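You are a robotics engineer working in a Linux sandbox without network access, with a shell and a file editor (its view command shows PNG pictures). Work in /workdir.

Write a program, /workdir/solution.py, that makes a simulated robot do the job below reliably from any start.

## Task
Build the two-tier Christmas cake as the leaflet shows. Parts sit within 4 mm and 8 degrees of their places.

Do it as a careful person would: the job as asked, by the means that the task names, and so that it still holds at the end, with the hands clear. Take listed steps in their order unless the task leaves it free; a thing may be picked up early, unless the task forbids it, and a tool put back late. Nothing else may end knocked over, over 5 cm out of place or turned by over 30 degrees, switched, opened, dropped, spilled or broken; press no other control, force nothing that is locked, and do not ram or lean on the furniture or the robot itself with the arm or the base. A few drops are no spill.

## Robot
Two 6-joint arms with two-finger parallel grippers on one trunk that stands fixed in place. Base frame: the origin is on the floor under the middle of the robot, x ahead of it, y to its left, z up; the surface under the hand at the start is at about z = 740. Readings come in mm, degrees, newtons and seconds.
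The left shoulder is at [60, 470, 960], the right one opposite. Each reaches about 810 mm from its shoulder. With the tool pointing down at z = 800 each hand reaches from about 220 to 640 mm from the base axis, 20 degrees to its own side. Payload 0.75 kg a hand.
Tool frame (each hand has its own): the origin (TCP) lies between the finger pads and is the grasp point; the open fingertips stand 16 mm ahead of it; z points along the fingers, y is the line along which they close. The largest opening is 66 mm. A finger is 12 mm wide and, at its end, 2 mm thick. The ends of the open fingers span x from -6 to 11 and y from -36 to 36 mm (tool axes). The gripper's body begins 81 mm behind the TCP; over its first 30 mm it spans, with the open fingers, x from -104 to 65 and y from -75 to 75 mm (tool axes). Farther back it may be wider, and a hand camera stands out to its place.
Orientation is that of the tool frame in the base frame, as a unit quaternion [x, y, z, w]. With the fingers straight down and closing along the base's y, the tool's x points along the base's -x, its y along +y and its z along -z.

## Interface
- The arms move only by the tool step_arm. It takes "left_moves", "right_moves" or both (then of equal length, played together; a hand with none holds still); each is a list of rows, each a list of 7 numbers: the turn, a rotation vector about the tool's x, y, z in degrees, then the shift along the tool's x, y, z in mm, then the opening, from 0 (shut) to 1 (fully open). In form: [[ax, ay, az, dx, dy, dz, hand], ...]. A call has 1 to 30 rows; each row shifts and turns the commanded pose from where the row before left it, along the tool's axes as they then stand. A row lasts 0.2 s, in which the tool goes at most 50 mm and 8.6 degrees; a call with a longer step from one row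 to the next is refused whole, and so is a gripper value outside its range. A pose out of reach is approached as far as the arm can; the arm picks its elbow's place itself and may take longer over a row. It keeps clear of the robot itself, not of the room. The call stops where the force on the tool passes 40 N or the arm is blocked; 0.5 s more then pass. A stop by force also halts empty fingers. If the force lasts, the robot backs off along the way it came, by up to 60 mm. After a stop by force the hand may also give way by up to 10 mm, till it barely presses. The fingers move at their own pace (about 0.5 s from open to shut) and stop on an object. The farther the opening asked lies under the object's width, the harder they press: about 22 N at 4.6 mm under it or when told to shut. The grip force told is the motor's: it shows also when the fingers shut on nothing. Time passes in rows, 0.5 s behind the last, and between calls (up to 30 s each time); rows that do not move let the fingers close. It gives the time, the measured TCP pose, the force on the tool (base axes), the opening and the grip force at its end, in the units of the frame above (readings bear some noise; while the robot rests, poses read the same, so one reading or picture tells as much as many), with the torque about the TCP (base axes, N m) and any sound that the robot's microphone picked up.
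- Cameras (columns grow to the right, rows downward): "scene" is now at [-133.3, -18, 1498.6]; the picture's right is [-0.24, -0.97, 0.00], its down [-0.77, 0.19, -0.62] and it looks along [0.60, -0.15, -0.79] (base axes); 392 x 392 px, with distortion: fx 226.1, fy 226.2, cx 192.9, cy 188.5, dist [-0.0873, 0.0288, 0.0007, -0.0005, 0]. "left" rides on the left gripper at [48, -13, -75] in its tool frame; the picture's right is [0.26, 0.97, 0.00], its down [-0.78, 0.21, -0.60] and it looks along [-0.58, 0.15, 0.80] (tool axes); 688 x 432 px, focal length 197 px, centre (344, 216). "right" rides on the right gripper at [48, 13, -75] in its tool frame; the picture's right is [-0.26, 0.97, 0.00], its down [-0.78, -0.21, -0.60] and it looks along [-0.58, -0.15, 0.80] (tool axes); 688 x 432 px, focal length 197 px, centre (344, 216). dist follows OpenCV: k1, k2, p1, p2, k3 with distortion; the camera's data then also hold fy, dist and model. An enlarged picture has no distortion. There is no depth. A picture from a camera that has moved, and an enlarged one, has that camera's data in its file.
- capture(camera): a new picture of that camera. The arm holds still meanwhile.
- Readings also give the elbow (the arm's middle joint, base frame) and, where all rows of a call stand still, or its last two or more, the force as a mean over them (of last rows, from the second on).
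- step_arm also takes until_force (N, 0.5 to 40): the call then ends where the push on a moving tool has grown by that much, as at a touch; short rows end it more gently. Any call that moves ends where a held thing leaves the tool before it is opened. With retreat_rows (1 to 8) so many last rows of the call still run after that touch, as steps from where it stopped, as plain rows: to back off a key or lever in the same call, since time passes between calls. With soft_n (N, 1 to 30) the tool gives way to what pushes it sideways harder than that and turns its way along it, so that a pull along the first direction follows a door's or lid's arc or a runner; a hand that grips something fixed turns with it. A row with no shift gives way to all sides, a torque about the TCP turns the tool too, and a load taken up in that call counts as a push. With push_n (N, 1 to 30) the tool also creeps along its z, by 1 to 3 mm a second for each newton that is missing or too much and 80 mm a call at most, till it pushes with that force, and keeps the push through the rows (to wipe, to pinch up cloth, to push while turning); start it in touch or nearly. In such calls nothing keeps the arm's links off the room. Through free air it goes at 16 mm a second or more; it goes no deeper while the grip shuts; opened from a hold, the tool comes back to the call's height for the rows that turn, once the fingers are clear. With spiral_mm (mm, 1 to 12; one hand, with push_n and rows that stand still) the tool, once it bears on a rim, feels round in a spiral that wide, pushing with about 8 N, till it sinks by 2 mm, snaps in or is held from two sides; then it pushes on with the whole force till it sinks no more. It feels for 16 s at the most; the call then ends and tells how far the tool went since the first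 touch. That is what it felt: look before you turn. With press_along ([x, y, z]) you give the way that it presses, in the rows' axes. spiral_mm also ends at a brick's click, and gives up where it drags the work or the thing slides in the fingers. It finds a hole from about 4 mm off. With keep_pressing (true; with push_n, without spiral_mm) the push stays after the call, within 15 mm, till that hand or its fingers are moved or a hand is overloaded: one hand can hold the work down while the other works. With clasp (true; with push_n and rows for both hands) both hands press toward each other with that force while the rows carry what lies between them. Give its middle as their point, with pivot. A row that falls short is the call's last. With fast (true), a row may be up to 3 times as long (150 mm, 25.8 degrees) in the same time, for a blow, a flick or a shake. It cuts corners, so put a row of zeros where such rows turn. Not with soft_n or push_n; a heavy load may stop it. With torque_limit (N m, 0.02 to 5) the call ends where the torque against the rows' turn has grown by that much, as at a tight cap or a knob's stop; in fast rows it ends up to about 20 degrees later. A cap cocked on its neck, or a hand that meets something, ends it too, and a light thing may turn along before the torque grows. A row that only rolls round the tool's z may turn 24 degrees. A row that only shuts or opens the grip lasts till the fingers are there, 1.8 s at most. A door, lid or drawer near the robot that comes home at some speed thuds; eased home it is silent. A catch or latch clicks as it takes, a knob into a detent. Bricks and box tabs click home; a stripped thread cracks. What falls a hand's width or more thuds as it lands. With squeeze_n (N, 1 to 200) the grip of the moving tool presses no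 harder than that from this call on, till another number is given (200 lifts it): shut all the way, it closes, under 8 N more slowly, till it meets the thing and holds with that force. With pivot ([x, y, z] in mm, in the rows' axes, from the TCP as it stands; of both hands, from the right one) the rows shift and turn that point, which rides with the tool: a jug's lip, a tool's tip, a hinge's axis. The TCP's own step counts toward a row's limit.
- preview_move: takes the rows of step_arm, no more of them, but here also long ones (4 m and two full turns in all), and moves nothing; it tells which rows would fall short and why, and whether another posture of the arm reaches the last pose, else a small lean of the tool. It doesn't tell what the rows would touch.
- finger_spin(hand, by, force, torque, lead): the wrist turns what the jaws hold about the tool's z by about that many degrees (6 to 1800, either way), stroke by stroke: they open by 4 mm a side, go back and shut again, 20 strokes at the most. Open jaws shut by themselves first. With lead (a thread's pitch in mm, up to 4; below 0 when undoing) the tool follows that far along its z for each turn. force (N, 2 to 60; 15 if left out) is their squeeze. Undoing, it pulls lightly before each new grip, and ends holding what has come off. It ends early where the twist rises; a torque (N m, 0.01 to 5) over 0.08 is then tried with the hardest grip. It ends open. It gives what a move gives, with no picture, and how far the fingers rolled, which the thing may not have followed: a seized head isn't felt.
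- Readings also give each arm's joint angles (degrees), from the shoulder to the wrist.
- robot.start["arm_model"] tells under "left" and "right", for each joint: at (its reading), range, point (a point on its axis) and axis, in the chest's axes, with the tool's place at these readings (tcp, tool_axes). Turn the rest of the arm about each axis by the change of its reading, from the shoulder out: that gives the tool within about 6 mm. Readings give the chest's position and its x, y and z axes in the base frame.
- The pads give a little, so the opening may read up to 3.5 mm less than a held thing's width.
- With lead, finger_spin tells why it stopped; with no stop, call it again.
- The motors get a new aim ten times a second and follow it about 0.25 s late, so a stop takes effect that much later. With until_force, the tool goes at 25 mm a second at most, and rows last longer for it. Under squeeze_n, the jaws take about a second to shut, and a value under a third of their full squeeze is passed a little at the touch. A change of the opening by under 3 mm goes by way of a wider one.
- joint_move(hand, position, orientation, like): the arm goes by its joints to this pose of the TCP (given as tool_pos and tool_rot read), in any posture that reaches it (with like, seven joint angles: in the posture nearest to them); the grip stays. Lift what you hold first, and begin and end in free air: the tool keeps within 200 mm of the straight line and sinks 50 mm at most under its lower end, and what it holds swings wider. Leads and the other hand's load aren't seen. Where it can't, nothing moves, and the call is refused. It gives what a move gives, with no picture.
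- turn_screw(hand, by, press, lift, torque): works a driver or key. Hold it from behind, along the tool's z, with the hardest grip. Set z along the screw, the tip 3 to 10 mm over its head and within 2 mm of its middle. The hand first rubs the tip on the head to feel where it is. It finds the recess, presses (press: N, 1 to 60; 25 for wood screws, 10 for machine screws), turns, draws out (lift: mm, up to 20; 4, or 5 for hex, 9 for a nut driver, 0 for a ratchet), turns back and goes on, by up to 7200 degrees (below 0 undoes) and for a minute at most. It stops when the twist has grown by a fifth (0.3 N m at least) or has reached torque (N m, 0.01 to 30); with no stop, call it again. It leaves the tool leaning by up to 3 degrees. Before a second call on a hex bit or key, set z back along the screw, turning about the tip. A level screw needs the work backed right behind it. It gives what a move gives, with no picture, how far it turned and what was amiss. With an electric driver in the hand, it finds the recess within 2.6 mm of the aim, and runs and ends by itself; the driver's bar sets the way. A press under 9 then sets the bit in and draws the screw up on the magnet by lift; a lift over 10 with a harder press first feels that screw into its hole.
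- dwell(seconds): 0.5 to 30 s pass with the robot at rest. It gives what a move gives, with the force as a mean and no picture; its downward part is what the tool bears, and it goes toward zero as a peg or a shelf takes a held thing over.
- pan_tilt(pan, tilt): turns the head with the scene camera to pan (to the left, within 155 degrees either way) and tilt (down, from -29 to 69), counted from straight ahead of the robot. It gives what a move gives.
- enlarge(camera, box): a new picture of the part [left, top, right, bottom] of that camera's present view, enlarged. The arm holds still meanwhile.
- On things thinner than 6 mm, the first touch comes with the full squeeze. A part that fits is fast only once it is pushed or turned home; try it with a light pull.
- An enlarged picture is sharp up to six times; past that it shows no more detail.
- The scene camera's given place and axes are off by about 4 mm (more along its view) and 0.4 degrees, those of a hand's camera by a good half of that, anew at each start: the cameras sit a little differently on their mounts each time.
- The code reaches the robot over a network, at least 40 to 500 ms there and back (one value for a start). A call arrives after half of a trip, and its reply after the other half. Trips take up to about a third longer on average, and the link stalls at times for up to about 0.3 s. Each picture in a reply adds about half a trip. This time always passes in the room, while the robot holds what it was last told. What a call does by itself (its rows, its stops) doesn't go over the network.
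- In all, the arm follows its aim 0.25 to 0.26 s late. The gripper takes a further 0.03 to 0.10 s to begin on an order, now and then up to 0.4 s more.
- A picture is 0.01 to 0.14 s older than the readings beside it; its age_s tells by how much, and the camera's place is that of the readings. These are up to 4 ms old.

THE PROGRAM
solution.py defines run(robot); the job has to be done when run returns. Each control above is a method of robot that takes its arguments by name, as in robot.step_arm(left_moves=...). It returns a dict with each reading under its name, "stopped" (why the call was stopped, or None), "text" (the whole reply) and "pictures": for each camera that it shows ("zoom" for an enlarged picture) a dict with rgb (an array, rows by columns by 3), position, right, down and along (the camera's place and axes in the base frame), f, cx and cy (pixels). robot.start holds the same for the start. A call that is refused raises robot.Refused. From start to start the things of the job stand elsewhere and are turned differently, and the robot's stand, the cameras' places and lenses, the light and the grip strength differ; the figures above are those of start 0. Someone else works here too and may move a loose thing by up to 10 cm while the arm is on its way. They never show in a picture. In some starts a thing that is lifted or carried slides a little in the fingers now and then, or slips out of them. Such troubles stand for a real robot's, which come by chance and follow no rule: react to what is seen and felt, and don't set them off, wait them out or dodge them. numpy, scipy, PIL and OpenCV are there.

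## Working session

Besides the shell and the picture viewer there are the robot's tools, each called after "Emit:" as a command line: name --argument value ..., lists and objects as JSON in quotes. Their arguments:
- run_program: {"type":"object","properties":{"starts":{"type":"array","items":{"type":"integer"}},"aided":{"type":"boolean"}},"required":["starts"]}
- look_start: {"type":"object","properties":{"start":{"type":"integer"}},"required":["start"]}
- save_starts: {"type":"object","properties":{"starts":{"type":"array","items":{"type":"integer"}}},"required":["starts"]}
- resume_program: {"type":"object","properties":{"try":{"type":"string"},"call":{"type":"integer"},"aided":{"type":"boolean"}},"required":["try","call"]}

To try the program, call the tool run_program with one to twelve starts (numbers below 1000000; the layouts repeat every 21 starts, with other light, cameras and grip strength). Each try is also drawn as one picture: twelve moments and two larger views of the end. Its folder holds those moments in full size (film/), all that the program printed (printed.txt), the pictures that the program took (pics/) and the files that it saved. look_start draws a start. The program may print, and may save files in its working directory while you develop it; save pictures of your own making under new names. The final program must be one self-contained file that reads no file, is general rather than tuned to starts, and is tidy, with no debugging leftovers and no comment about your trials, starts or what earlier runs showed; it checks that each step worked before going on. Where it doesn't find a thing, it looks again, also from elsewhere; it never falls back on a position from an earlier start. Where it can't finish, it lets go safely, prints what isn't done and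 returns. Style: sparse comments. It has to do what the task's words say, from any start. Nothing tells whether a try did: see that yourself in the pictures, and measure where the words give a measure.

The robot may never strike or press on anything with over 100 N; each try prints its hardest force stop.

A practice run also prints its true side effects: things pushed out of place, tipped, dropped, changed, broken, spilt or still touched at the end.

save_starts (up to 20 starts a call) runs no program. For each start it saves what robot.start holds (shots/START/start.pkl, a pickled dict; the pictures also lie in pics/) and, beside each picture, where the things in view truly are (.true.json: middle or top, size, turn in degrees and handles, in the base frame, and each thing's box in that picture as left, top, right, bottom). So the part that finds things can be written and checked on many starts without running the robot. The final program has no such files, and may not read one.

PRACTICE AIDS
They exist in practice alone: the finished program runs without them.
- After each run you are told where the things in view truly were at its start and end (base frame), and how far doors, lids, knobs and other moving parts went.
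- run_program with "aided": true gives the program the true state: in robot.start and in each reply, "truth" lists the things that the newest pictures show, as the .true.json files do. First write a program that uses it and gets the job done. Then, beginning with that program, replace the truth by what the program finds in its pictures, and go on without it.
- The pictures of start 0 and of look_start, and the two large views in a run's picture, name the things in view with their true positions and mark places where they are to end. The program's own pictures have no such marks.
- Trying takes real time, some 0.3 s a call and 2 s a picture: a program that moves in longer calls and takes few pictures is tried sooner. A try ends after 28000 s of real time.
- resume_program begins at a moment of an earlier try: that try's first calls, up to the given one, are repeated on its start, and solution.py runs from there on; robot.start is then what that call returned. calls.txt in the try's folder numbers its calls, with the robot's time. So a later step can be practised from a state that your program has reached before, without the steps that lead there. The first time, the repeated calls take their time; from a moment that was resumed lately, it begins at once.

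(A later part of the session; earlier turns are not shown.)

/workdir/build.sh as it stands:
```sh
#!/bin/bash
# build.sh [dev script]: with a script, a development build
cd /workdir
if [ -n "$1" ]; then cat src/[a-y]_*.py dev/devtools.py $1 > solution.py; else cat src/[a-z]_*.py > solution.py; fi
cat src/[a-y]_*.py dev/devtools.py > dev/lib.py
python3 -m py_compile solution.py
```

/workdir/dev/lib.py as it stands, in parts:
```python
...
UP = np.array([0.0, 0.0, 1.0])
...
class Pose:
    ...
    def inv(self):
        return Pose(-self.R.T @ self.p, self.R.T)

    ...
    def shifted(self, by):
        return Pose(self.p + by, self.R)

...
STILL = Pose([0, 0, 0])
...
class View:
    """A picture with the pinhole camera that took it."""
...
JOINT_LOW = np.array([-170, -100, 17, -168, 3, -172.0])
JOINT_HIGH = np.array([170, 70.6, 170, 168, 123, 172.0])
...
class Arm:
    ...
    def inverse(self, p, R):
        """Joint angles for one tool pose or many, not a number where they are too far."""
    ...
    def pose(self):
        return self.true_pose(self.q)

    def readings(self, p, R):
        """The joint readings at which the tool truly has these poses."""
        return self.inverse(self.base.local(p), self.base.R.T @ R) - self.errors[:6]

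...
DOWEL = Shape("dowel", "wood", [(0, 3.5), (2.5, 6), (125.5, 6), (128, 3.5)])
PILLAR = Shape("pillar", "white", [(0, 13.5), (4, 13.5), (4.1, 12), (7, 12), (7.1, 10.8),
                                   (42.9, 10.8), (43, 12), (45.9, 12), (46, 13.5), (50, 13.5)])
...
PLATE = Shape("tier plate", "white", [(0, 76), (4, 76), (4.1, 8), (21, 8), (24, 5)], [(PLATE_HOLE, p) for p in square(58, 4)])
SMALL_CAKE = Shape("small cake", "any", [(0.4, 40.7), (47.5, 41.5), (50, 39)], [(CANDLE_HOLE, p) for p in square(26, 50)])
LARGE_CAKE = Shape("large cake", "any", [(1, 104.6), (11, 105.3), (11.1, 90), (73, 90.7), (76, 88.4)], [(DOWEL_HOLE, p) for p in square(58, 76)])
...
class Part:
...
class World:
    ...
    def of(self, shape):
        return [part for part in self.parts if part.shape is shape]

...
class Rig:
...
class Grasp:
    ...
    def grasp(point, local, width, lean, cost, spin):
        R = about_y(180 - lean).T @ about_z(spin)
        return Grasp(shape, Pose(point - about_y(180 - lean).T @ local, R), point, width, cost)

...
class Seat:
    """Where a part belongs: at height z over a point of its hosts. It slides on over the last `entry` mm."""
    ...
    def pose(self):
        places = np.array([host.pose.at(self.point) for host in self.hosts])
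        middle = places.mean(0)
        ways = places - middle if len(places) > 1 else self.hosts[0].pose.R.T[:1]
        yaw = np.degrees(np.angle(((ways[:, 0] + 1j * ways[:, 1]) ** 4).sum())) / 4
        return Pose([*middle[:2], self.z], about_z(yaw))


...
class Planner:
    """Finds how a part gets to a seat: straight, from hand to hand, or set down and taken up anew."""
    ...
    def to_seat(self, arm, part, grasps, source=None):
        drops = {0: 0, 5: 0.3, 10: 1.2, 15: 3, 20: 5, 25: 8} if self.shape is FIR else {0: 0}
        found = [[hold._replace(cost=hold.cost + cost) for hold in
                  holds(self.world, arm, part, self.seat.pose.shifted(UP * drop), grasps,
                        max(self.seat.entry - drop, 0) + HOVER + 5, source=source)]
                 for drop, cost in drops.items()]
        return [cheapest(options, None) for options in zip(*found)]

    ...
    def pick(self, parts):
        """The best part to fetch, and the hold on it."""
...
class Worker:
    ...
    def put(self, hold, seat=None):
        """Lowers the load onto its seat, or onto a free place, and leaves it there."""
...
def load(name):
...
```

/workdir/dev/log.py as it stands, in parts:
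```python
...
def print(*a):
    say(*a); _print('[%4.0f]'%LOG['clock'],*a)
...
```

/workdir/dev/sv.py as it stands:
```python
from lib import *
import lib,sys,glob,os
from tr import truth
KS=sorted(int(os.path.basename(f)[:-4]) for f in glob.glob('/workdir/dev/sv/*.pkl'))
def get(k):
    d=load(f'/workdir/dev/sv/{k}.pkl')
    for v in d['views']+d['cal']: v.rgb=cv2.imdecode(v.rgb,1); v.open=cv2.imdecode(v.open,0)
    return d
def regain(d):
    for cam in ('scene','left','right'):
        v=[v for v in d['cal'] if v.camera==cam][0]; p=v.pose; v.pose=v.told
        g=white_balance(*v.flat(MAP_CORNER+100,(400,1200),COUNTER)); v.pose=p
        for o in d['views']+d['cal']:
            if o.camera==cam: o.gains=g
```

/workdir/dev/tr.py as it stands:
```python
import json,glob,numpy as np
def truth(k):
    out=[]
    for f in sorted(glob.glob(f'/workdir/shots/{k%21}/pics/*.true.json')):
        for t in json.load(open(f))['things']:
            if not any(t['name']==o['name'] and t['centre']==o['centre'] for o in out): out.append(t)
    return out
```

Emit:
run_program --starts '[120,121,112,118]'

```text
start 120: the program ran to its end; ended at 1685 s after 1223 calls; force stops 0; side effects: none; picture: runs/032_start120/film.png
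truly, at the start (base frame, mm): large iced cake middle [516.0, -112.0, 778.0], turned -83.0 degrees; cake dowel middle [550.0, 208.0, 807.0], turned -90.0 degrees; cake pillar middle [321.0, 280.0, 765.0], turned -102.0 degrees; sugar fir middle [259.0, 147.0, 748.0], turned -38.0 degrees; cake candle middle [338.0, 208.0, 776.0], turned -90.0 degrees; cake dowel middle [550.0, 156.0, 807.0], turned -90.0 degrees; cake pillar middle [428.0, 206.0, 783.0], turned -114.0 degrees; sugar fir middle [460.0, 263.0, 762.0], turned -3.0 degrees; cake candle middle [338.0, 156.0, 776.0], turned -90.0 degrees; cake dowel middle [550.0, 104.0, 807.0], turned -90.0 degrees; cake pillar middle [384.0, 122.0, 783.0], turned 47.0 degrees; sugar fir middle [293.0, -45.0, 762.0], turned 149.0 degrees; cake candle middle [340.0, 106.0, 776.0], turned -90.0 degrees; cake dowel middle [550.0, 52.0, 807.0], turned -90.0 degrees; cake pillar middle [480.0, 52.0, 783.0], turned -90.0 degrees; sugar fir middle [514.0, 170.0, 780.0], turned -98.0 degrees
truly, at the end (base frame, mm): large iced cake middle [516.0, -112.0, 778.0], turned -83.0 degrees; cake pillar middle [480.0, -158.0, 841.0], turned 178.0 degrees; sugar fir middle [481.0, -156.0, 893.0], turned 100.0 degrees; cake candle middle [501.0, -129.0, 936.0], turned -159.0 degrees; cake pillar middle [472.0, -76.0, 841.0], turned 170.0 degrees; sugar fir middle [473.0, -75.0, 893.0], turned -123.0 degrees; cake candle middle [498.0, -92.0, 936.0], turned -157.0 degrees; sugar fir middle [554.0, -67.0, 893.0], turned 107.0 degrees; cake candle middle [538.0, -126.0, 936.0], turned -144.0 degrees; cake pillar middle [553.0, -67.0, 841.0], turned -28.0 degrees; sugar fir middle [563.0, -148.0, 893.0], turned 62.0 degrees; tier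 plate middle [518.0, -111.0, 878.0], turned -174.0 degrees; small iced cake middle [518.0, -109.0, 896.0], turned 5.0 degrees; plate board middle [472.0, -398.0, 749.0], turned -82.0 degrees; little fruit cake middle [573.0, 693.0, 783.0], turned -13.0 degrees; little fruit cake middle [573.0, 777.0, 783.0], turned -90.0 degrees
[1055] trying again: a fir is not where it was
[1685] the cake is built
[1685] seated 18

start 121: the program ran to its end; ended at 1951 s after 1156 calls; force stops 0; side effects: none; picture: runs/032_start121/film.png
truly, at the start (base frame, mm): large iced cake middle [530.0, -167.0, 778.0], turned -90.0 degrees; cake dowel middle [572.0, 152.0, 807.0], turned -91.0 degrees; cake pillar middle [653.0, 67.0, 752.0], turned -101.0 degrees; sugar fir middle [659.0, 145.0, 748.0], turned 54.0 degrees; cake candle middle [361.0, 154.0, 776.0], turned -90.0 degrees; cake dowel middle [572.0, 100.0, 807.0], turned -91.0 degrees; cake pillar middle [434.0, 23.0, 783.0], turned -91.0 degrees; sugar fir middle [360.0, 219.0, 762.0], turned -171.0 degrees; cake candle middle [360.0, 102.0, 776.0], turned -90.0 degrees; cake dowel middle [571.0, 48.0, 807.0], turned -91.0 degrees; cake pillar middle [314.0, 219.0, 765.0], turned -89.0 degrees; sugar fir middle [259.0, -5.0, 748.0], turned 85.0 degrees; cake candle middle [362.0, 52.0, 776.0], turned -91.0 degrees; cake dowel middle [571.0, -4.0, 807.0], turned -91.0 degrees; cake pillar middle [631.0, 191.0, 765.0], turned 126.0 degrees; sugar fir middle [350.0, -96.0, 762.0], turned -27.0 degrees
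truly, at the end (base frame, mm): large iced cake middle [530.0, -167.0, 778.0], turned -90.0 degrees; cake pillar middle [489.0, -208.0, 841.0], turned 77.0 degrees; sugar fir middle [489.0, -206.0, 893.0], turned -145.0 degrees; cake candle middle [514.0, -185.0, 936.0], turned -74.0 degrees; sugar fir middle [571.0, -207.0, 893.0], turned -36.0 degrees; cake candle middle [514.0, -148.0, 936.0], turned -46.0 degrees; cake pillar middle [572.0, -208.0, 841.0], turned -83.0 degrees; sugar fir middle [489.0, -126.0, 893.0], turned -109.0 degrees; cake candle middle [550.0, -185.0, 936.0], turned -123.0 degrees; cake pillar middle [489.0, -127.0, 841.0], turned 56.0 degrees; sugar fir middle [572.0, -125.0, 893.0], turned -118.0 degrees; cake candle middle [551.0, -149.0, 936.0], turned -85.0 degrees; tier plate middle [531.0, -167.0, 878.0], turned 180.0 degrees; small iced cake middle [532.0, -167.0, 896.0], turned 180.0 degrees; little fruit cake middle [573.0, 643.0, 783.0], turned -13.0 degrees; plate board middle [470.0, -412.0, 749.0], turned -93.0 degrees
[1950] the cake is built
[1950] seated 18

start 112: the program ran to its end; ended at 2152 s after 1158 calls; force stops 0; side effects: none; picture: runs/032_start112/film.png
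truly, at the start (base frame, mm): large iced cake middle [531.0, -282.0, 778.0], turned -88.0 degrees; cake dowel middle [550.0, 58.0, 807.0], turned -90.0 degrees; cake pillar middle [359.0, 110.0, 765.0], turned 53.0 degrees; sugar fir middle [439.0, -46.0, 780.0], turned 138.0 degrees; cake candle middle [338.0, 58.0, 776.0], turned -90.0 degrees; cake dowel middle [550.0, 6.0, 807.0], turned -90.0 degrees; cake pillar middle [284.0, -156.0, 765.0], turned 39.0 degrees; sugar fir middle [319.0, 155.0, 762.0], turned -7.0 degrees; cake candle middle [338.0, 6.0, 776.0], turned -90.0 degrees; cake dowel middle [550.0, -46.0, 807.0], turned -90.0 degrees; cake pillar middle [542.0, 105.0, 765.0], turned 172.0 degrees; sugar fir middle [611.0, 24.0, 762.0], turned 13.0 degrees; cake candle middle [340.0, -44.0, 776.0], turned -90.0 degrees; cake dowel middle [550.0, -98.0, 807.0], turned -90.0 degrees; cake pillar middle [466.0, 133.0, 752.0], turned -8.0 degrees; sugar fir middle [374.0, -60.0, 780.0], turned -90.0 degrees
truly, at the end (base frame, mm): large iced cake middle [531.0, -282.0, 778.0], turned -88.0 degrees; cake pillar middle [574.0, -320.0, 841.0], turned 120.0 degrees; sugar fir middle [571.0, -240.0, 893.0], turned -155.0 degrees; cake candle middle [512.0, -300.0, 936.0], turned -48.0 degrees; cake pillar middle [571.0, -239.0, 841.0], turned 127.0 degrees; sugar fir middle [490.0, -242.0, 893.0], turned -120.0 degrees; cake candle middle [550.0, -298.0, 936.0], turned 156.0 degrees; cake pillar middle [490.0, -242.0, 841.0], turned 58.0 degrees; sugar fir middle [491.0, -325.0, 893.0], turned -130.0 degrees; cake candle middle [549.0, -262.0, 936.0], turned 156.0 degrees; cake pillar middle [493.0, -324.0, 841.0], turned 158.0 degrees; sugar fir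 middle [573.0, -320.0, 893.0], turned -84.0 degrees; cake candle middle [511.0, -263.0, 936.0], turned 166.0 degrees; tier plate middle [532.0, -281.0, 878.0], turned 2.0 degrees; small iced cake middle [530.0, -281.0, 896.0], turned 92.0 degrees; plate board middle [473.0, -533.0, 749.0], turned -96.0 degrees
[ 987] trying again: the right arm stopped: stopped in row 7 (right hand): the held thing left the tool; the commanded pose is now the measured one
[1463] trying again: the right arm cannot reach a place
[2152] the cake is built
[2152] seated 18

start 118: the program ran to its end; ended at 1829 s after 1270 calls; force stops 0; side effects: none; picture: runs/032_start118/film.png
truly, at the start (base frame, mm): large iced cake middle [541.0, -180.0, 778.0], turned -89.0 degrees; cake dowel middle [600.0, 158.0, 807.0], turned -90.0 degrees; cake pillar middle [406.0, 211.0, 765.0], turned -157.0 degrees; sugar fir middle [658.0, 31.0, 762.0], turned 4.0 degrees; cake candle middle [388.0, 158.0, 776.0], turned -90.0 degrees; cake dowel middle [600.0, 106.0, 807.0], turned -90.0 degrees; cake pillar middle [313.0, -31.0, 751.0], turned -87.0 degrees; sugar fir middle [466.0, 236.0, 762.0], turned 169.0 degrees; cake candle middle [388.0, 106.0, 776.0], turned -90.0 degrees; cake dowel middle [600.0, 54.0, 807.0], turned -90.0 degrees; cake pillar middle [648.0, 217.0, 752.0], turned -35.0 degrees; sugar fir middle [612.0, 256.0, 762.0], turned -103.0 degrees; cake candle middle [390.0, 56.0, 776.0], turned -90.0 degrees; cake dowel middle [600.0, 2.0, 807.0], turned -90.0 degrees; cake pillar middle [392.0, -264.0, 765.0], turned -173.0 degrees; sugar fir middle [558.0, 90.0, 780.0], turned -74.0 degrees
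truly, at the end (base frame, mm): large iced cake middle [542.0, -180.0, 778.0], turned -89.0 degrees; cake pillar middle [501.0, -140.0, 841.0], turned -52.0 degrees; sugar fir middle [502.0, -222.0, 893.0], turned 79.0 degrees; cake candle middle [525.0, -198.0, 936.0], turned -145.0 degrees; sugar fir middle [583.0, -138.0, 893.0], turned -110.0 degrees; cake candle middle [524.0, -161.0, 936.0], turned -152.0 degrees; cake pillar middle [503.0, -221.0, 841.0], turned -171.0 degrees; sugar fir middle [500.0, -141.0, 893.0], turned -179.0 degrees; cake candle middle [561.0, -197.0, 936.0], turned -115.0 degrees; sugar fir middle [585.0, -220.0, 893.0], turned -5.0 degrees; cake candle middle [560.0, -161.0, 936.0], turned -133.0 degrees; tier plate middle [543.0, -181.0, 878.0], turned -178.0 degrees; small iced cake middle [542.0, -179.0, 896.0], turned -178.0 degrees; plate board middle [508.0, -448.0, 749.0], turned -75.0 degrees; little fruit cake middle [623.0, 643.0, 783.0], turned -13.0 degrees; little fruit cake middle [623.0, 727.0, 783.0], turned -90.0 degrees
[1829] the cake is built
[1829] seated 18
```

```bash
cd /workdir/dev; cat > w10.py <<'E'
from lib import *
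import glob,json,os,sys
st=pickle.load(open('/workdir/shots/0/start.pkl','rb')); A={n:Arm(n,st) for n in('left','right')}
run=sys.argv[1]; lo,hi=map(int,sys.argv[2:4])
calls=[l.split() for l in open(f'../runs/{run}/calls.txt')]; pc=[c for c in calls if c[3] in('capture','enlarge')]
F=sorted(glob.glob(f'../runs/{run}/pics/*.json'),key=lambda f:int(os.path.basename(f).split('_')[0]))[3:]
assert len(F)==len(pc); last=None
for f,c in zip(F,pc):
    if lo<=int(c[0])<=hi:
        d=json.load(open(f))
        if d['position'][0]<0: continue
        v=View({**d,'rgb':np.zeros((9,9,3))},'')
        o=[]
        for n,a in A.items():
            t=v.told*a.mount.inv(); q=a.inverse(t.p,t.R)
            if np.isfinite(q).all() and n==sys.argv[4] and np.all(q>JOINT_LOW-8) and np.all(q<JOINT_HIGH+8) and (last is None or np.abs(q-last).max()>.05): print(c[0],c[1],os.path.basename(f)[:-5],t.p.round(),q.round(1)); last=q
E
python w10.py 031_start120 655 765 right; sed -n 685,724p ../runs/031_start120/calls.txt | awk '{printf "%s:%s:%s ",$1,$2,substr($4,1,4)}'; echo; grep -B8 -A3 TROUBLE ../runs/032_start112/log.txt | grep -v " st [0-9]" | sed 's/  */ /g' | cut -c1-170 | tail -12; grep -h NOLINE ../runs/032*/log.txt | sed 's/  */ /g'| cut -c1-170 | head -20
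```

```text
655 907.8 703_zoom [ 513. -106.  913.] [  39.3   52.5   34.3   -1.5   91.3 -126.5]
659 910.9 707_right [ 514. -106.  908.] [  38.4   60.6   19.2    0.9  101.3 -126.1]
661 912.3 709_right [ 512. -106.  904.] [  38.7   60.3   20.7    0.4  100.8 -125.9]
662 912.4 710_zoom [ 512. -106.  904.] [  38.7   60.2   20.8    0.4  100.8 -125.9]
675 923.3 723_right [ 514. -105.  898.] [  38.6   62.6   17.2    0.3  102.1 -128.1]
702 965.7 751_zoom [ 457. -481. 1034.] [-1.8  0.1 95.6  0.3 73.3 -1.8]
705 970.5 754_zoom [ 499. -609. 1035.] [ -18.3   21.7   64.9    1.8   95.  -107.9]
708 973.2 757_zoom [ 434. -502. 1029.] [ -5.9   4.8  90.1   1.8  87.5 -96. ]
711 975.9 760_zoom [ 499. -392. 1034.] [  9.3  17.7  71.3   1.8  91.6 -80.7]
714 978.6 763_zoom [ 433. -280. 1024.] [ 26.1  12.7  80.4   1.8  88.4 -63.9]
717 981.5 766_zoom [ 439. -171. 1033.] [ 37.6  25.6  59.1   1.6  95.  -52.3]
720 986.0 769_zoom [ 508. -142. 1032.] [36.4 31.4 50.9 -0.4 83.1  1.1]
725 1011.8 775_zoom [ 538. -207.  940.] [ 11.6  35.5  76.8  58.5  71.6 -99.1]
726 1011.9 776_zoom [419. -80. 938.] [ 64.9  30.9  85.5 -60.9  66.5  73.9]
733 1034.0 783_zoom [500. -93. 928.] [ 50.8  46.4  48.4 -31.4  82.3  96.7]
746 1047.5 796_zoom [ 433. -457. 1035.] [  2.3  -4.4 100.6  -0.6  72.8   2.7]
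749 1052.4 799_zoom [ 474. -634. 1036.] [ -22.3   18.2   70.1    1.7   93.2 -111.9]
752 1055.1 802_zoom [ 407. -527. 1030.] [ -10.3    0.3   95.5    1.7   86.6 -100.4]
755 1057.9 805_zoom [ 474. -417. 1035.] [  6.5  11.6  79.7   1.8  89.3 -83.5]
758 1060.6 808_zoom [ 409. -306. 1027.] [ 24.3   6.   88.8   1.7  86.6 -65.7]
761 1063.3 812_zoom [ 415. -197. 1035.] [ 36.8  17.3  71.5   1.6  90.9 -53.1]
764 1067.8 815_zoom [ 474. -139. 1033.] [39.  24.8 61.6 -1.1 79.   4.1]
685:941.3:step 686:945.7:step 687:947.5:step 688:948.7:step 689:949.9:step 690:956.8:step 691:959.2:step 692:959.3:enla 693:959.5:enla 694:959.6:enla 695:959.8:enla 696:959.9:enla 697:960.1:enla 698:960.2:enla 699:960.4:enla 700:965.4:step 701:965.5:enla 702:965.7:enla 703:970.2:step 704:970.3:enla 705:970.5:enla 706:972.9:step 707:973.0:enla 708:973.2:enla 709:975.6:step 710:975.8:enla 711:975.9:enla 712:978.4:step 713:978.5:enla 714:978.6:enla 715:981.1:step 716:981.3:enla 717:981.5:enla 718:985.7:step 719:985.8:enla 720:986.0:enla 721:990.7:step 722:1002.5:step 723:1009.2:step 724:1011.6:step 
```

```bash
cd /workdir/dev; for s in "tier plate" "small cake"; do echo "== $s"; for d in ../runs/0{26,27,30,32}_start*; do awk -v s="$s" -v d=${d##*start} '$0~"take "s{on=1} on&&/put SEAT/{h=$0; sub(/.*SEAT /,"",h); split(h,a," ")} on&&h&&/glide/{q=$(NF-2); if(m==""||q<m)m=q} on&&h&&/release/{printf "%s:%s,%s,q%s ", d, substr(a[1],1,1),a[3],m; exit}' $d/log.txt; done; echo; done; cat sim.py | head -24; cat > w11.py <<'E'
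from sv import *
import types
st=pickle.load(open('/workdir/shots/0/start.pkl','rb'))
def fill(w,seats):
    for seat in seats:
        part=[p for p in w.of(seat.shape) if p.seat is None][0] if [p for p in w.of(seat.shape) if p.seat is None] else None
        if part is None: part=Part(seat.shape,STILL); w.parts.append(part)
        part.pose=seat.pose; part.seat=seat; seat.part=part
    return [s.part for s in seats]
def lower(w):
    cake=w.of(LARGE_CAKE)[0]
    dowels=fill(w,[Seat(DOWEL,[cake],m.p,756,60) for _,m in LARGE_CAKE.marks]); fill(w,[Seat(PILLAR,[d],UP*128,816,68) for d in dowels])
    return Seat(PLATE,dowels,UP*128,866,18)
def world(k):
    f=[f for f in sorted(glob.glob('../runs/0*_start*/world_1.pkl')) if int(f.split('start')[1].split('/')[0])%21==k and f.split('/')[2][:3]>='025'][-1]
    d=load(f); w=World(); w.__dict__.update(d['world'].__dict__)
    for p in w.parts: p.seat=None
    rig=Rig(types.SimpleNamespace(start=st),w)
    for a,b in zip(rig.arms,d['arms']): a.__dict__.update(b.__dict__)
    return w,rig
def lean(h): ax=h.grasp.pose.axis; return np.degrees(np.arctan2(-ax[0],-ax[2]))
if __name__=='__main__':
  for k in map(int,sys.argv[1].split(',')):
    w,rig=world(k); seat=lower(w); line='%2d'%k
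    for _ in range(2):
        P=Planner(rig,seat); c,part,h=P.pick(w.of(seat.shape)); put,=P.to_seat(h.arm,part,[h.grasp],h.tool)
        q=[h.arm.readings(t.p,t.R) for t in (h.tool,put.tool,put.tool.shifted(UP*32))]
        line+=' | %s lean %3.0f c %.1f (take %.1f put %.1f) q2 %s q4 %s'%(h.arm.name[0],lean(h),c,h.cost,put.cost,[int(x[2]) for x in q],[int(x[4]) for x in q])
        plate,=fill(w,[seat]); seat=Seat(SMALL_CAKE,[plate],UP*24,870,20)
    print(line,flush=True)
E
cd ..; ./build.sh; cd dev; (python w11.py 0,1,2,3,4,5,6,7,8,9,10 > c1.txt 2>&1 & python w11.py 11,12,13,14,15,16,17,18,19,20 > c2.txt 2>&1; wait); cat c1.txt c2.txt
```

```text
== tier plate
23:r,lean0,q39 29:r,lean0,q34 30:r,lean-0,q45 32:r,lean-0,q57 42:r,lean0,q62 43:r,lean20,q55 46:r,lean-0,q51 47:r,lean0,q38 52:r,lean20,q36 54:r,lean-0,q54 97:r,lean30,q85 36:r,lean0,q35 39:r,lean0,q44 45:r,lean10,q44 48:r,lean-0,q46 49:r,lean0,q70 56:r,lean0,q57 58:r,lean-0,q43 59:r,lean0,q55 61:r,lean10,q44 62:r,lean-0,q47 68:r,lean0,q33 69:r,lean-0,q46 100:r,lean-0,q43 102:r,lean-0,q46 104:r,lean0,q47 106:r,lean20,q54 108:r,lean10,q47 109:r,lean0,q53 112:r,lean0,q72 118:r,lean0,q42 120:r,lean-0,q31 121:r,lean-0,q42 
== small cake
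23:r,lean-49,q71 29:r,lean-48,q73 30:r,lean-49,q76 32:r,lean-49,q80 42:r,lean-51,q87 43:r,lean-50,q50 46:r,lean-50,q70 47:r,lean-49,q64 52:r,lean-49,q46 54:r,lean-49,q84 97:r,lean-50,q75 36:r,lean-50,q67 39:r,lean-48,q81 45:r,lean-50,q73 48:r,lean-49,q82 49:r,lean-50,q66 56:r,lean-50,q77 58:r,lean-50,q64 59:r,lean-50,q76 61:r,lean-49,q64 62:r,lean-49,q74 68:r,lean-50,q73 69:r,lean-50,q84 100:r,lean-49,q66 102:r,lean-49,q82 104:r,lean-49,q77 106:r,lean-50,q50 108:r,lean-50,q57 109:r,lean-50,q70 112:r,lean-49,q82 118:r,lean-50,q81 120:r,lean-47,q56 121:r,lean-50,q66 
from lib import *
from tr import truth
import pickle,sys,os,types
DEPTH=60
st=pickle.load(open('../shots/0/start.pkl','rb'))
def world_of(k):
    if os.path.exists(f'w{k}.pkl'):
        w=load(f'w{k}.pkl')['world']
        w.misses=[]; w.phantoms=[]
        for p in w.parts: p.seat=None
        return w
    w=World(); T=truth(k)
    for t in T:
        s={'large':LARGE_CAKE,'dowel':DOWEL,'pillar':PILLAR,'fir':FIR,'candle':CANDLE}[[n for n in ('large','dowel','pillar','fir','candle') if n in t['name']][0]]
        R=about_z(t['yaw']+(45 if s is LARGE_CAKE else -90))@about_y(t['tilt'] if t['tilt']>20 else 0)
        w.parts.append(Part(s,Pose(np.array(t['centre'])-R[:,2]*s.length/2,R)))
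    c=w.of(CANDLE); w.parts.append(Part(CANDLE,c[2].pose.shifted(c[1].pose.p-c[0].pose.p)))
    d=np.mean([p.pose.p for p in w.of(DOWEL)],0); w.boards=[Pose([d[0]-105,d[1],740])]
    return w
def desc(h):
    g=h.grasp; loc=g.pose.local(g.point); ax=g.pose.axis
    return '%s h%.0f l%.0f c%.1f'%(h.arm.name[0].upper(),loc[2],np.degrees(np.arctan2(-ax[0],-ax[2]))*-1,h.cost)
def simulate(k,only=None):
    w=world_of(k); rig=Rig(types.SimpleNamespace(start=st),w); cake=w.of(LARGE_CAKE)[0]
 0 | r lean   0 c 0.0 (take 0.0 put 0.0) q2 [118, 65, 62] q4 [37, 74, 79] | r lean -48 c 1.1 (take 0.0 put 1.1) q2 [78, 89, 87] q4 [94, 40, 43]
 1 | r lean  20 c 0.3 (take 0.0 put 0.0) q2 [109, 57, 53] q4 [30, 58, 63] | r lean -48 c 3.4 (take 2.3 put 1.1) q2 [106, 50, 48] q4 [24, 59, 62]
 2 | r lean   0 c 0.0 (take 0.0 put 0.0) q2 [82, 43, 37] q4 [55, 85, 91] | r lean -48 c 3.6 (take 2.5 put 1.1) q2 [96, 66, 64] q4 [80, 57, 60]
 3 | r lean  10 c 0.3 (take 0.0 put 0.0) q2 [115, 51, 47] q4 [38, 74, 80] | r lean -48 c 1.1 (take 0.0 put 1.1) q2 [103, 63, 61] q4 [70, 59, 61]
 4 | r lean   0 c 0.0 (take 0.0 put 0.0) q2 [90, 56, 52] q4 [52, 80, 85] | r lean -48 c 1.1 (take 0.0 put 1.1) q2 [97, 76, 74] q4 [77, 56, 58]
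 5 | r lean   0 c 0.0 (take 0.0 put 0.0) q2 [101, 44, 38] q4 [46, 84, 90] | r lean -48 c 1.1 (take 0.0 put 1.1) q2 [106, 65, 62] q4 [57, 61, 64]
 6 | r lean   0 c 0.0 (take 0.0 put 0.0) q2 [128, 49, 44] q4 [35, 84, 90] | r lean -48 c 1.1 (take 0.0 put 1.1) q2 [97, 84, 82] q4 [76, 29, 32]
 7 | r lean   0 c 0.0 (take 0.0 put 0.0) q2 [94, 75, 71] q4 [48, 69, 74] | r lean -48 c 1.1 (take 0.0 put 1.1) q2 [121, 87, 86] q4 [55, 55, 58]
 8 | r lean   0 c 0.1 (take 0.0 put 0.1) q2 [121, 41, 34] q4 [40, 90, 96] | r lean -48 c 1.1 (take 0.0 put 1.1) q2 [91, 75, 73] q4 [83, 41, 43]
 9 | r lean   0 c 0.0 (take 0.0 put 0.0) q2 [135, 48, 43] q4 [30, 83, 89] | r lean -48 c 1.1 (take 0.0 put 1.1) q2 [100, 81, 80] q4 [70, 29, 32]
10 | r lean  20 c 0.3 (take 0.0 put 0.0) q2 [124, 42, 36] q4 [35, 63, 69] | r lean -48 c 1.7 (take 0.6 put 1.1) q2 [52, 47, 44] q4 [99, 42, 45]
11 | r lean   0 c 0.0 (take 0.0 put 0.0) q2 [131, 59, 55] q4 [32, 78, 83] | r lean -48 c 1.1 (take 0.0 put 1.1) q2 [75, 81, 79] q4 [96, 51, 54]
12 | r lean   0 c 0.0 (take 0.0 put 0.0) q2 [110, 57, 53] q4 [43, 80, 85] | r lean -48 c 1.1 (take 0.0 put 1.1) q2 [100, 86, 84] q4 [72, 34, 37]
13 | r lean   0 c 0.0 (take 0.0 put 0.0) q2 [89, 47, 42] q4 [53, 84, 90] | r lean -48 c 4.2 (take 3.1 put 1.1) q2 [84, 82, 80] q4 [81, 27, 30]
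14 | r lean   0 c 0.0 (take 0.0 put 0.0) q2 [68, 60, 56] q4 [63, 78, 83] | r lean -48 c 1.1 (take 0.0 put 1.1) q2 [111, 49, 47] q4 [72, 101, 104]
15 | r lean   0 c 0.3 (take 0.0 put 0.3) q2 [100, 39, 32] q4 [46, 86, 93] | r lean -48 c 1.8 (take 0.7 put 1.1) q2 [110, 61, 59] q4 [44, 62, 64]
16 | r lean   0 c 0.0 (take 0.0 put 0.0) q2 [123, 47, 42] q4 [37, 85, 91] | r lean -48 c 3.7 (take 2.6 put 1.1) q2 [93, 67, 65] q4 [85, 63, 66]
17 | r lean   0 c 0.0 (take 0.0 put 0.0) q2 [104, 59, 55] q4 [45, 78, 84] | r lean -48 c 3.8 (take 0.2 put 3.6) q2 [73, 76, 74] q4 [96, 60, 63]
18 | r lean   0 c 0.0 (take 0.0 put 0.0) q2 [90, 48, 42] q4 [50, 82, 88] | r lean -48 c 1.1 (take 0.1 put 1.1) q2 [91, 82, 80] q4 [79, 29, 31]
19 | r lean  10 c 0.3 (take 0.0 put 0.0) q2 [112, 48, 43] q4 [33, 77, 82] | r lean -48 c 1.1 (take 0.0 put 1.1) q2 [79, 65, 63] q4 [96, 50, 53]
20 | r lean   0 c 0.0 (take 0.0 put 0.0) q2 [93, 50, 45] q4 [50, 82, 88] | r lean -48 c 1.1 (take 0.0 put 1.1) q2 [109, 80, 78] q4 [65, 42, 44]
```

```bash
cd /workdir; cmp solution.py final_v2.py && echo same; wc -l src/*.py solution.py; cat src/g_plan.py
```

```text
same
   332 src/a_core.py
   103 src/b_calib.py
   159 src/d_shapes.py
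   261 src/e_world.py
   311 src/f_rig.py
   270 src/g_plan.py
   329 src/h_work.py
   155 src/y_job.py
    10 src/z_main.py
  1930 solution.py
  3860 total


# ---------------------------------------------------------------- choosing grasps and ways

PAD, TIP, *CORNERS = np.array([[3.5, 0, 7], [4, 0, 11], [7, 0, 12], [1, 0, 12]])
SPINS, QUARTERS = np.arange(0, 360, 10), np.arange(0, 360, 90)
MEETING = Pose([370, 0, 910])
HOVER = 9.0
# The point of the fingers, its height on the part, the part's width there, the leans from its axis, a cost.
PINCHES = {
    DOWEL: [(point, h, 12, leans, cost + (h < 70)) for h in (45, 60, 75, 90, 105, 117)
            for point, leans, cost in ((PAD, (30, 45, 60), 0), (PAD, (15, 75, 90), 0.7), (TIP, (50, 75, 90), 2))],
    PILLAR: [(PAD, 17, 21.5, (30, 38), 0.5), (PAD, 20, 21.5, (45, 52), 0), (PAD, 25, 21.5, (60, 75, 90), 0),
             (PAD, 32, 21.5, (60, 75, 90), 0.5), (TIP, 22, 21.5, (45, 52, 60, 75, 90), 1.5), (TIP, 47, 27, (0, 15, 30, 45), 3),
             (TIP, 36, 21.5, (52, 58), 3), (TIP, 47, 27, (52, 58, 63), 5)],
    FIR: [(TIP, 10, 23, (0, 10, 20), 0), (TIP, 11.5, 23, (30, 40, 50, 60, 70, 80, 90), 0), (TIP, 6, 23, (100, 115, 130, 145), 1),
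          *((corner, 10.5, 23, (10, 15, 20), 2) for corner in CORNERS), (TIP, 16, 22, (45, 51, 57), 8),
          (TIP, 22, 19, (0, 15, 30, 45, 48, 51, 57), 12), (TIP, 26, 17, (45, 48, 51), 14), (TIP, 30, 15, (45, 47, 49, 51, 57), 16)],
    CANDLE: [(point, h, 11, leans, cost) for h in (28, 38, 48, 54)
             for point, leans, cost in ((PAD, (15, 30, 45, 60), 0), (PAD, (0, 75, 90), 0.7), (TIP, (75, 90, 110, 130), 2))],
    PLATE: [(PAD, 15.5, 16, (0,), 0), (PAD, 16.5, 16, (10, 20), 0.3), (PAD, 17, 16, (30,), 1)],
}


class Grasp:
    """A part's pose in the tool's frame, the openings to take and to leave it, and the tool's way to it."""

    def __init__(self, shape, pose, point, width, cost=0.0):
        self.shape, self.pose, self.point, self.width, self.cost = shape, pose, point, width, cost
        heights, self.height = np.arange(0, shape.length), pose.local(point)[2]
        x, _, z = pose.at(np.outer(heights, UP)).T
        between, above = (np.abs(x - point[0]) < 14 - 0.4 * z) & (z < 15), heights > self.height
        self.wide, self.loose = (min(2 * shape.radius_at(heights[where]).max(initial=width / 2) + play, OPENING)
                                 for where, play in ((between, 9 if point[2] > PAD[2] else 14), (between | above, 6)))
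        skin = pose.at(shape.skin)
        self.way = [UP * (skin[np.abs(skin[:, 0] - point[0]) < 22, 2].min(initial=0) - 36)]
        self.way_out = [np.zeros(3)]
        self.squeeze = 200 if shape is not FIR else 2 if self.height > 16 else 6  # A hard grip presses a cone out.
        if shape is SMALL_CAKE:
            ahead = unit(UP - pose.axis * pose.axis[2]) * 14
            self.way, self.way_out = [ahead + pose.axis * 62, ahead], [ahead]

    def at(self, pose):
        return Grasp(self.shape, pose, self.point, self.width)


@functools.cache
def grasps_of(shape):
    def grasp(point, local, width, lean, cost, spin):
        R = about_y(180 - lean).T @ about_z(spin)
        return Grasp(shape, Pose(point - about_y(180 - lean).T @ local, R), point, width, cost)

    if shape is SMALL_CAKE:
        # Wider than the jaws open, it is wedged where the fingers part toward their roots.
        return [grasp(np.array([-29, 0, -55]), [-6, 0, 38], OPENING, -48, 0, spin) for spin in SPINS]
    grasps = [grasp(point, [0, 0, height], width, lean * side, cost + (side < 0) * 0.8, spin)
              for point, height, width, leans, cost in PINCHES[shape] for lean in leans for side in (1, -1)[:1 + (lean > 0)]
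              for spin in (SPINS if shape is PLATE else [0])]
    body = np.concatenate([RAIL, CAMERA, CAMERA * [1, -1, 1], CAMERA_BOX])
    return [g for g in grasps if shape.distance(g.pose.local(body)).min() > 10]


def strain(q):
    """A cost of postures near the joints' ends and singular places; infinite beyond."""
    cost = (2 * ramp(q[..., 4], 28, 3) ** 2 + ramp(q[..., 4], 105, 123) + 8 * ramp(q[..., 2], 42, 17) ** 3
            + ramp(q[..., 1], 60, 70) + 2 * ramp(np.abs(q[..., 3]), 60, 168) + ramp(np.abs(q[..., 5]), 130, 172))
    return np.where(np.all((q > JOINT_LOW) & (q < JOINT_HIGH), -1), cost, np.inf)


def tool_poses(pose, grasps, spins):
    """Places and axes of the tool, for each grasp and each spin about the part's axis."""
    spun = pose.R @ np.array([about_z(spin) for spin in spins])
    inverse = [grasp.pose.inv() for grasp in grasps]
    return (pose.p + np.einsum("sij,gj->gsi", spun, np.array([i.p for i in inverse])),
            spun @ np.array([i.R for i in inverse])[:, None])


class Seat:
    """Where a part belongs: at height z over a point of its hosts. It slides on over the last `entry` mm."""

    def __init__(self, shape, hosts, point, z, entry):
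        self.shape, self.hosts, self.point, self.z, self.entry = shape, hosts, point, z, entry
        self.part, self.tried = None, False

    @property
    def pose(self):
        places = np.array([host.pose.at(self.point) for host in self.hosts])
        middle = places.mean(0)
        ways = places - middle if len(places) > 1 else self.hosts[0].pose.R.T[:1]
        yaw = np.degrees(np.angle(((ways[:, 0] + 1j * ways[:, 1]) ** 4).sum())) / 4
        return Pose([*middle[:2], self.z], about_z(yaw))


Hold = namedtuple("Hold", "cost arm grasp pose tool", defaults=[np.inf, None, None, None, None])
Way = namedtuple("Way", "cost kind hold taker", defaults=[np.inf, None, None, None])


def cheapest(options, nothing):
    return min(options, key=lambda option: option.cost, default=nothing)


def carries(arm, a, b):
    """Whether the wrist lets the tool go from one pose to the other with its load kept level."""
    a, b = (pose.shifted(UP * (max(a.p[2], b.p[2]) + 40 - pose.p[2])) for pose in (a, b))
    poses = [a.toward(b, t) for t in np.linspace(0, 1, 25)]
    q = arm.readings(np.array([pose.p for pose in poses]), np.array([pose.R for pose in poses]))[:, 3:]
    return not (np.any((q < JOINT_LOW[3:] + 5) | (q > JOINT_HIGH[3:] - 5)) or np.any(np.abs(np.diff(q, axis=0)) > 30))


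def holds(world, arm, part, pose, grasps, rise, taking=False, source=None):
    """For each grasp, the best way for the arm to take the part at this pose, or to leave it there coming from `source`."""
    spins = SPINS if not part.shape.marks else [0] if taking else QUARTERS
    p, R = tool_poses(pose, grasps, spins)
    ways = np.array([grasp.way if taking else grasp.way_out for grasp in grasps])
    stops = [p] + [p + np.einsum("gsij,gj->gsi", R, way) for way in np.moveaxis(ways, 1, 0) if way.any()]
    q = arm.readings(np.array(stops + [p + UP * rise]), R)
    slant = np.abs(R[..., 2, 1])
    cost = (strain(q[0]) + strain(q[1:]).max(0) / 2 + 8 * slant
            + np.where((np.abs(q - q[0]).max((0, -1)) < 45) & (slant < 0.55), 0, np.inf))
    for miss in world.misses:
        alike = R[..., 2] @ miss.axis
        cost += (size_of(p - miss.p) < 30) * (3 + 4 * (alike > 0.93) + 2 * (alike > 0.998))
    found = []
    for i, grasp in enumerate(grasps):
        ok = np.flatnonzero(np.isfinite(cost[i]))
        if len(ok):
            hand = arm.hand(grasp.wide if taking else grasp.loose) @ R[i, ok].transpose(0, 2, 1)
            points = np.concatenate([hand + stop[i, ok, None] for stop in stops], 1)
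            room = world.room(points, part, flats=2.5).min(1)
            cost[i, ok] += np.where(room > 0.5, 9 * ramp(room, 13, 0) ** 2, np.inf)
        if source is not None and part.shape.marks:
            cost[i, [k for k in ok if not carries(arm, source, Pose(p[i, k], R[i, k]))]] = np.inf
        best = np.argmin(cost[i])
        found.append(Hold(cost[i, best], arm, grasp, pose.spun(spins[best]), Pose(p[i, best], R[i, best])))
    return found


def rests(rig, shape):
    """Poses in which a part can be set down on a free place, near both arms."""
    world, poses = rig.world, []
    xy = np.mgrid[310:520:6, -200:220:6].reshape(2, -1).T.astype(float)
    ground = world.ground(xy)
    others = cKDTree(np.concatenate([part.skin[:, :2] for part in world.parts if all(part is not arm.load for arm in rig.arms)]))
    far = np.max([size_of(xy - arm.shoulder[:2]) for arm in rig.arms], 0)
    for tilt, rise, _ in [rest for rest in RESTS.get(shape, [(0, 0, None)]) if rest[1] >= 0]:
        reach, chosen = max(shape.length / 2 * (tilt > 0) + 18, shape.radius + 4), []
        ring = np.array([about_z(a)[:2, 0] * reach for a in range(0, 360, 30)])
        near, wide = (world.ground((xy[:, None] + k * ring).reshape(-1, 2)).reshape(len(xy), -1) - ground[:, None] for k in (1, 2))
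        room = others.query(xy)[0] - reach
        free = (near == 0).all(1) & (ground <= BOARD_TOP) & (room > 6)
        for i in np.argsort(0.25 * far - np.minimum(room, 50) - 20 * (wide < 0).any(1)):
            if len(chosen) < 8 and free[i] and all(size_of(xy[i] - pose.p[:2]) > 55 for pose in chosen):
                for R in [about_z(yaw) @ about_y(tilt) for yaw in (QUARTERS if tilt else [0])]:
                    chosen.append(Pose([*(xy[i] - R[:2, 2] * shape.length / 2), ground[i] + rise], R))
        poses += chosen
    return poses


class Planner:
    """Finds how a part gets to a seat: straight, from hand to hand, or set down and taken up anew."""

    def __init__(self, rig, seat):
        self.rig, self.world, self.seat, self.shape = rig, rig.world, seat, seat.shape
        self.grasps = grasps_of(self.shape)
        self.blank = Part(self.shape, MEETING)
        self.direct = {arm: self.to_seat(arm, self.blank, self.grasps) for arm in rig.arms}

    def to_seat(self, arm, part, grasps, source=None):
        drops = {0: 0, 5: 0.3, 10: 1.2, 15: 3, 20: 5, 25: 8} if self.shape is FIR else {0: 0}
        found = [[hold._replace(cost=hold.cost + cost) for hold in
                  holds(self.world, arm, part, self.seat.pose.shifted(UP * drop), grasps,
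                        max(self.seat.entry - drop, 0) + HOVER + 5, source=source)]
                 for drop, cost in drops.items()]
        return [cheapest(options, None) for options in zip(*found)]

    def takes(self, arm, part, pose):
        """The best hold on a part for each grasp; a lying part with like ends may be taken either way."""
        poses = [pose]
        if self.shape in (DOWEL, PILLAR) and abs(pose.axis[2]) < 0.5:
            poses.append(pose * Pose([0, 0, self.shape.length], about_y(180)))
        found = [holds(self.world, arm, part, pose, self.grasps, 30, taking=True) for pose in poses]
        return [cheapest(options, None) for options in zip(*found)]

    def relays(self):
        """Places to set the part down, each with the cost from there on."""
        places = []
        for pose in [] if self.shape.marks else rests(self.rig, self.shape):
            cost = min((take.cost + take.grasp.cost + put.cost for arm in self.rig.arms if self.can_seat(arm)
                        for take, put in zip(self.takes(arm, self.blank, pose), self.direct[arm])), default=np.inf)
            places.append((cost + 4 + 6 * (pose.axis[2] < 0.5), pose))
        return sorted((place for place in places if np.isfinite(place[0])), key=lambda place: place[0])

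    def can_seat(self, arm):
        return np.isfinite(cheapest(self.direct[arm], None).cost)

    def meeting(self, arm, grasp):
        """The cheapest way to hand the part over in the air."""
        def stances(arm, grasp):
            p, R = tool_poses(MEETING, [grasp], SPINS)
            cost = strain(arm.readings(p[0], R[0])) + 3 * (1 - arm.side * unit(R[0, :, :2, 2])[:, 1])
            return [Hold(cost[i], arm, grasp, MEETING.spun(SPINS[i]), Pose(p[0, i], R[0, i])) for i in np.argsort(cost)[:4:3]]

        other, best = self.rig.other(arm), Way()
        givers = [(give, cKDTree(give.tool.at(arm.hand(grasp.wide)))) for give in stances(arm, grasp)]
        for put in sorted(self.direct[other], key=lambda put: put.cost + put.grasp.cost):
            base = put.cost + put.grasp.cost + 3
            if base < best.cost and abs(put.grasp.height - grasp.height) > 19:
                for (give, tree), take in itertools.product(givers, stances(other, put.grasp)):
                    gap = tree.query(take.tool.at(other.hand(put.grasp.wide)), distance_upper_bound=30)[0].min()
                    cost = base + (give.cost + take.cost) / 2 + 9 * ramp(gap, 22, 6) ** 2
                    if gap > 7 and cost < best.cost:
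                        best = Way(cost, "hand over", give, take)
        return best

    def ways(self, arm, part, grasps, direct, enough=4.0):
        """For each grasp of this arm, the best way on."""
        ways = [Way(put.cost, "seat", put) for put in direct]
        if cheapest(ways, Way()).cost > enough and self.shape in (DOWEL, CANDLE):
            ways = [cheapest([way, self.meeting(arm, grasp)], None) for way, grasp in zip(ways, grasps)]
        for onward, pose in self.relays if cheapest(ways, Way()).cost > enough + 6 * (self.shape in (DOWEL, CANDLE)) else []:
            if onward < cheapest(ways, Way()).cost + 3:
                puts = holds(self.world, arm, part, pose, grasps, 30)
                ways = [cheapest([way, Way(put.cost + onward, "set down", put)], None) for way, put in zip(ways, puts)]
        return ways

    def way_on(self, arm):
        return self.ways(arm, arm.load, [arm.grasp], self.to_seat(arm, arm.load, [arm.grasp], arm.pose))[0]

    def pick(self, parts):
        """The best part to fetch, and the hold on it."""
        options = []
        for arm, part in itertools.product(self.rig.arms, parts):
            options += [(take.cost + take.grasp.cost, part, take, put)
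                        for take, put in zip(self.takes(arm, part, part.pose), self.direct[arm]) if np.isfinite(take.cost)]
        best = np.inf, None, None
        for cost, part, take, put in sorted(options, key=lambda option: option[0] + option[3].cost):
            if cost + put.cost < best[0]:
                put, = self.to_seat(take.arm, part, [take.grasp], take.tool)
                best = min(best, (cost + put.cost, part, take), key=lambda option: option[0])
        for cost, part, take, _ in sorted(options, key=lambda option: option[0]):
            if cost + 4 < best[0]:
                best = min(best, (cost + self.detour(take.arm, take.grasp), part, take), key=lambda option: option[0])
        return best

    @functools.cache
    def detour(self, arm, grasp):
        return self.ways(arm, self.blank, [grasp], [Hold()])[0].cost


def viewpoints(rig, arm, tools, target):
    """Joint angles from which an arm sees the target well, and leaves it in the head's sight,
    while the other works at these tool poses."""
    world, other, options = rig.world, rig.other(arm), []
    busy = cKDTree(np.concatenate([other.body(q) for q in [other.q, *map(other.joints_for, tools)] if q is not None]))
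    across = (tools[0] if tools else other.pose).R[:, 1]
    for azimuth, elevation, distance in itertools.product(range(0, 360, 12), (22, 34, 48), (200, 260, 330)):
        R, sight = tool_axes(azimuth, 79 - elevation), tool_axes(azimuth, 90 - elevation)[:, 2]
        eye = target - sight * distance
        q = arm.readings(eye - R @ arm.mount.p, R)
        options.append((strain(q) + distance / 90 + elevation / 30 + 3 * (1 - abs(unit(R[:, 0] * [1, 1, 0]) @ across)), q, eye))
    found, ray = [], unit(rig.head.pose.p - target)
    for cost, q, eye in sorted(options, key=lambda option: option[0]):
        if len(found) == 45 or not np.isfinite(cost):
            break
        body = arm.body(q)
        if world.room(body).min() > 22 and busy.query(body, distance_upper_bound=50)[0].min() > 38:
            hidden = world.hides(other.load)(target + np.outer([4, 10, 18, 26], UP), eye).mean()
            found.append((cost + 6 * hidden + 2 * ramp(size_of(np.cross(body - target, ray)).min(), 70, 10), q))
    return [q for _, q in sorted(found, key=lambda option: option[0])]
```

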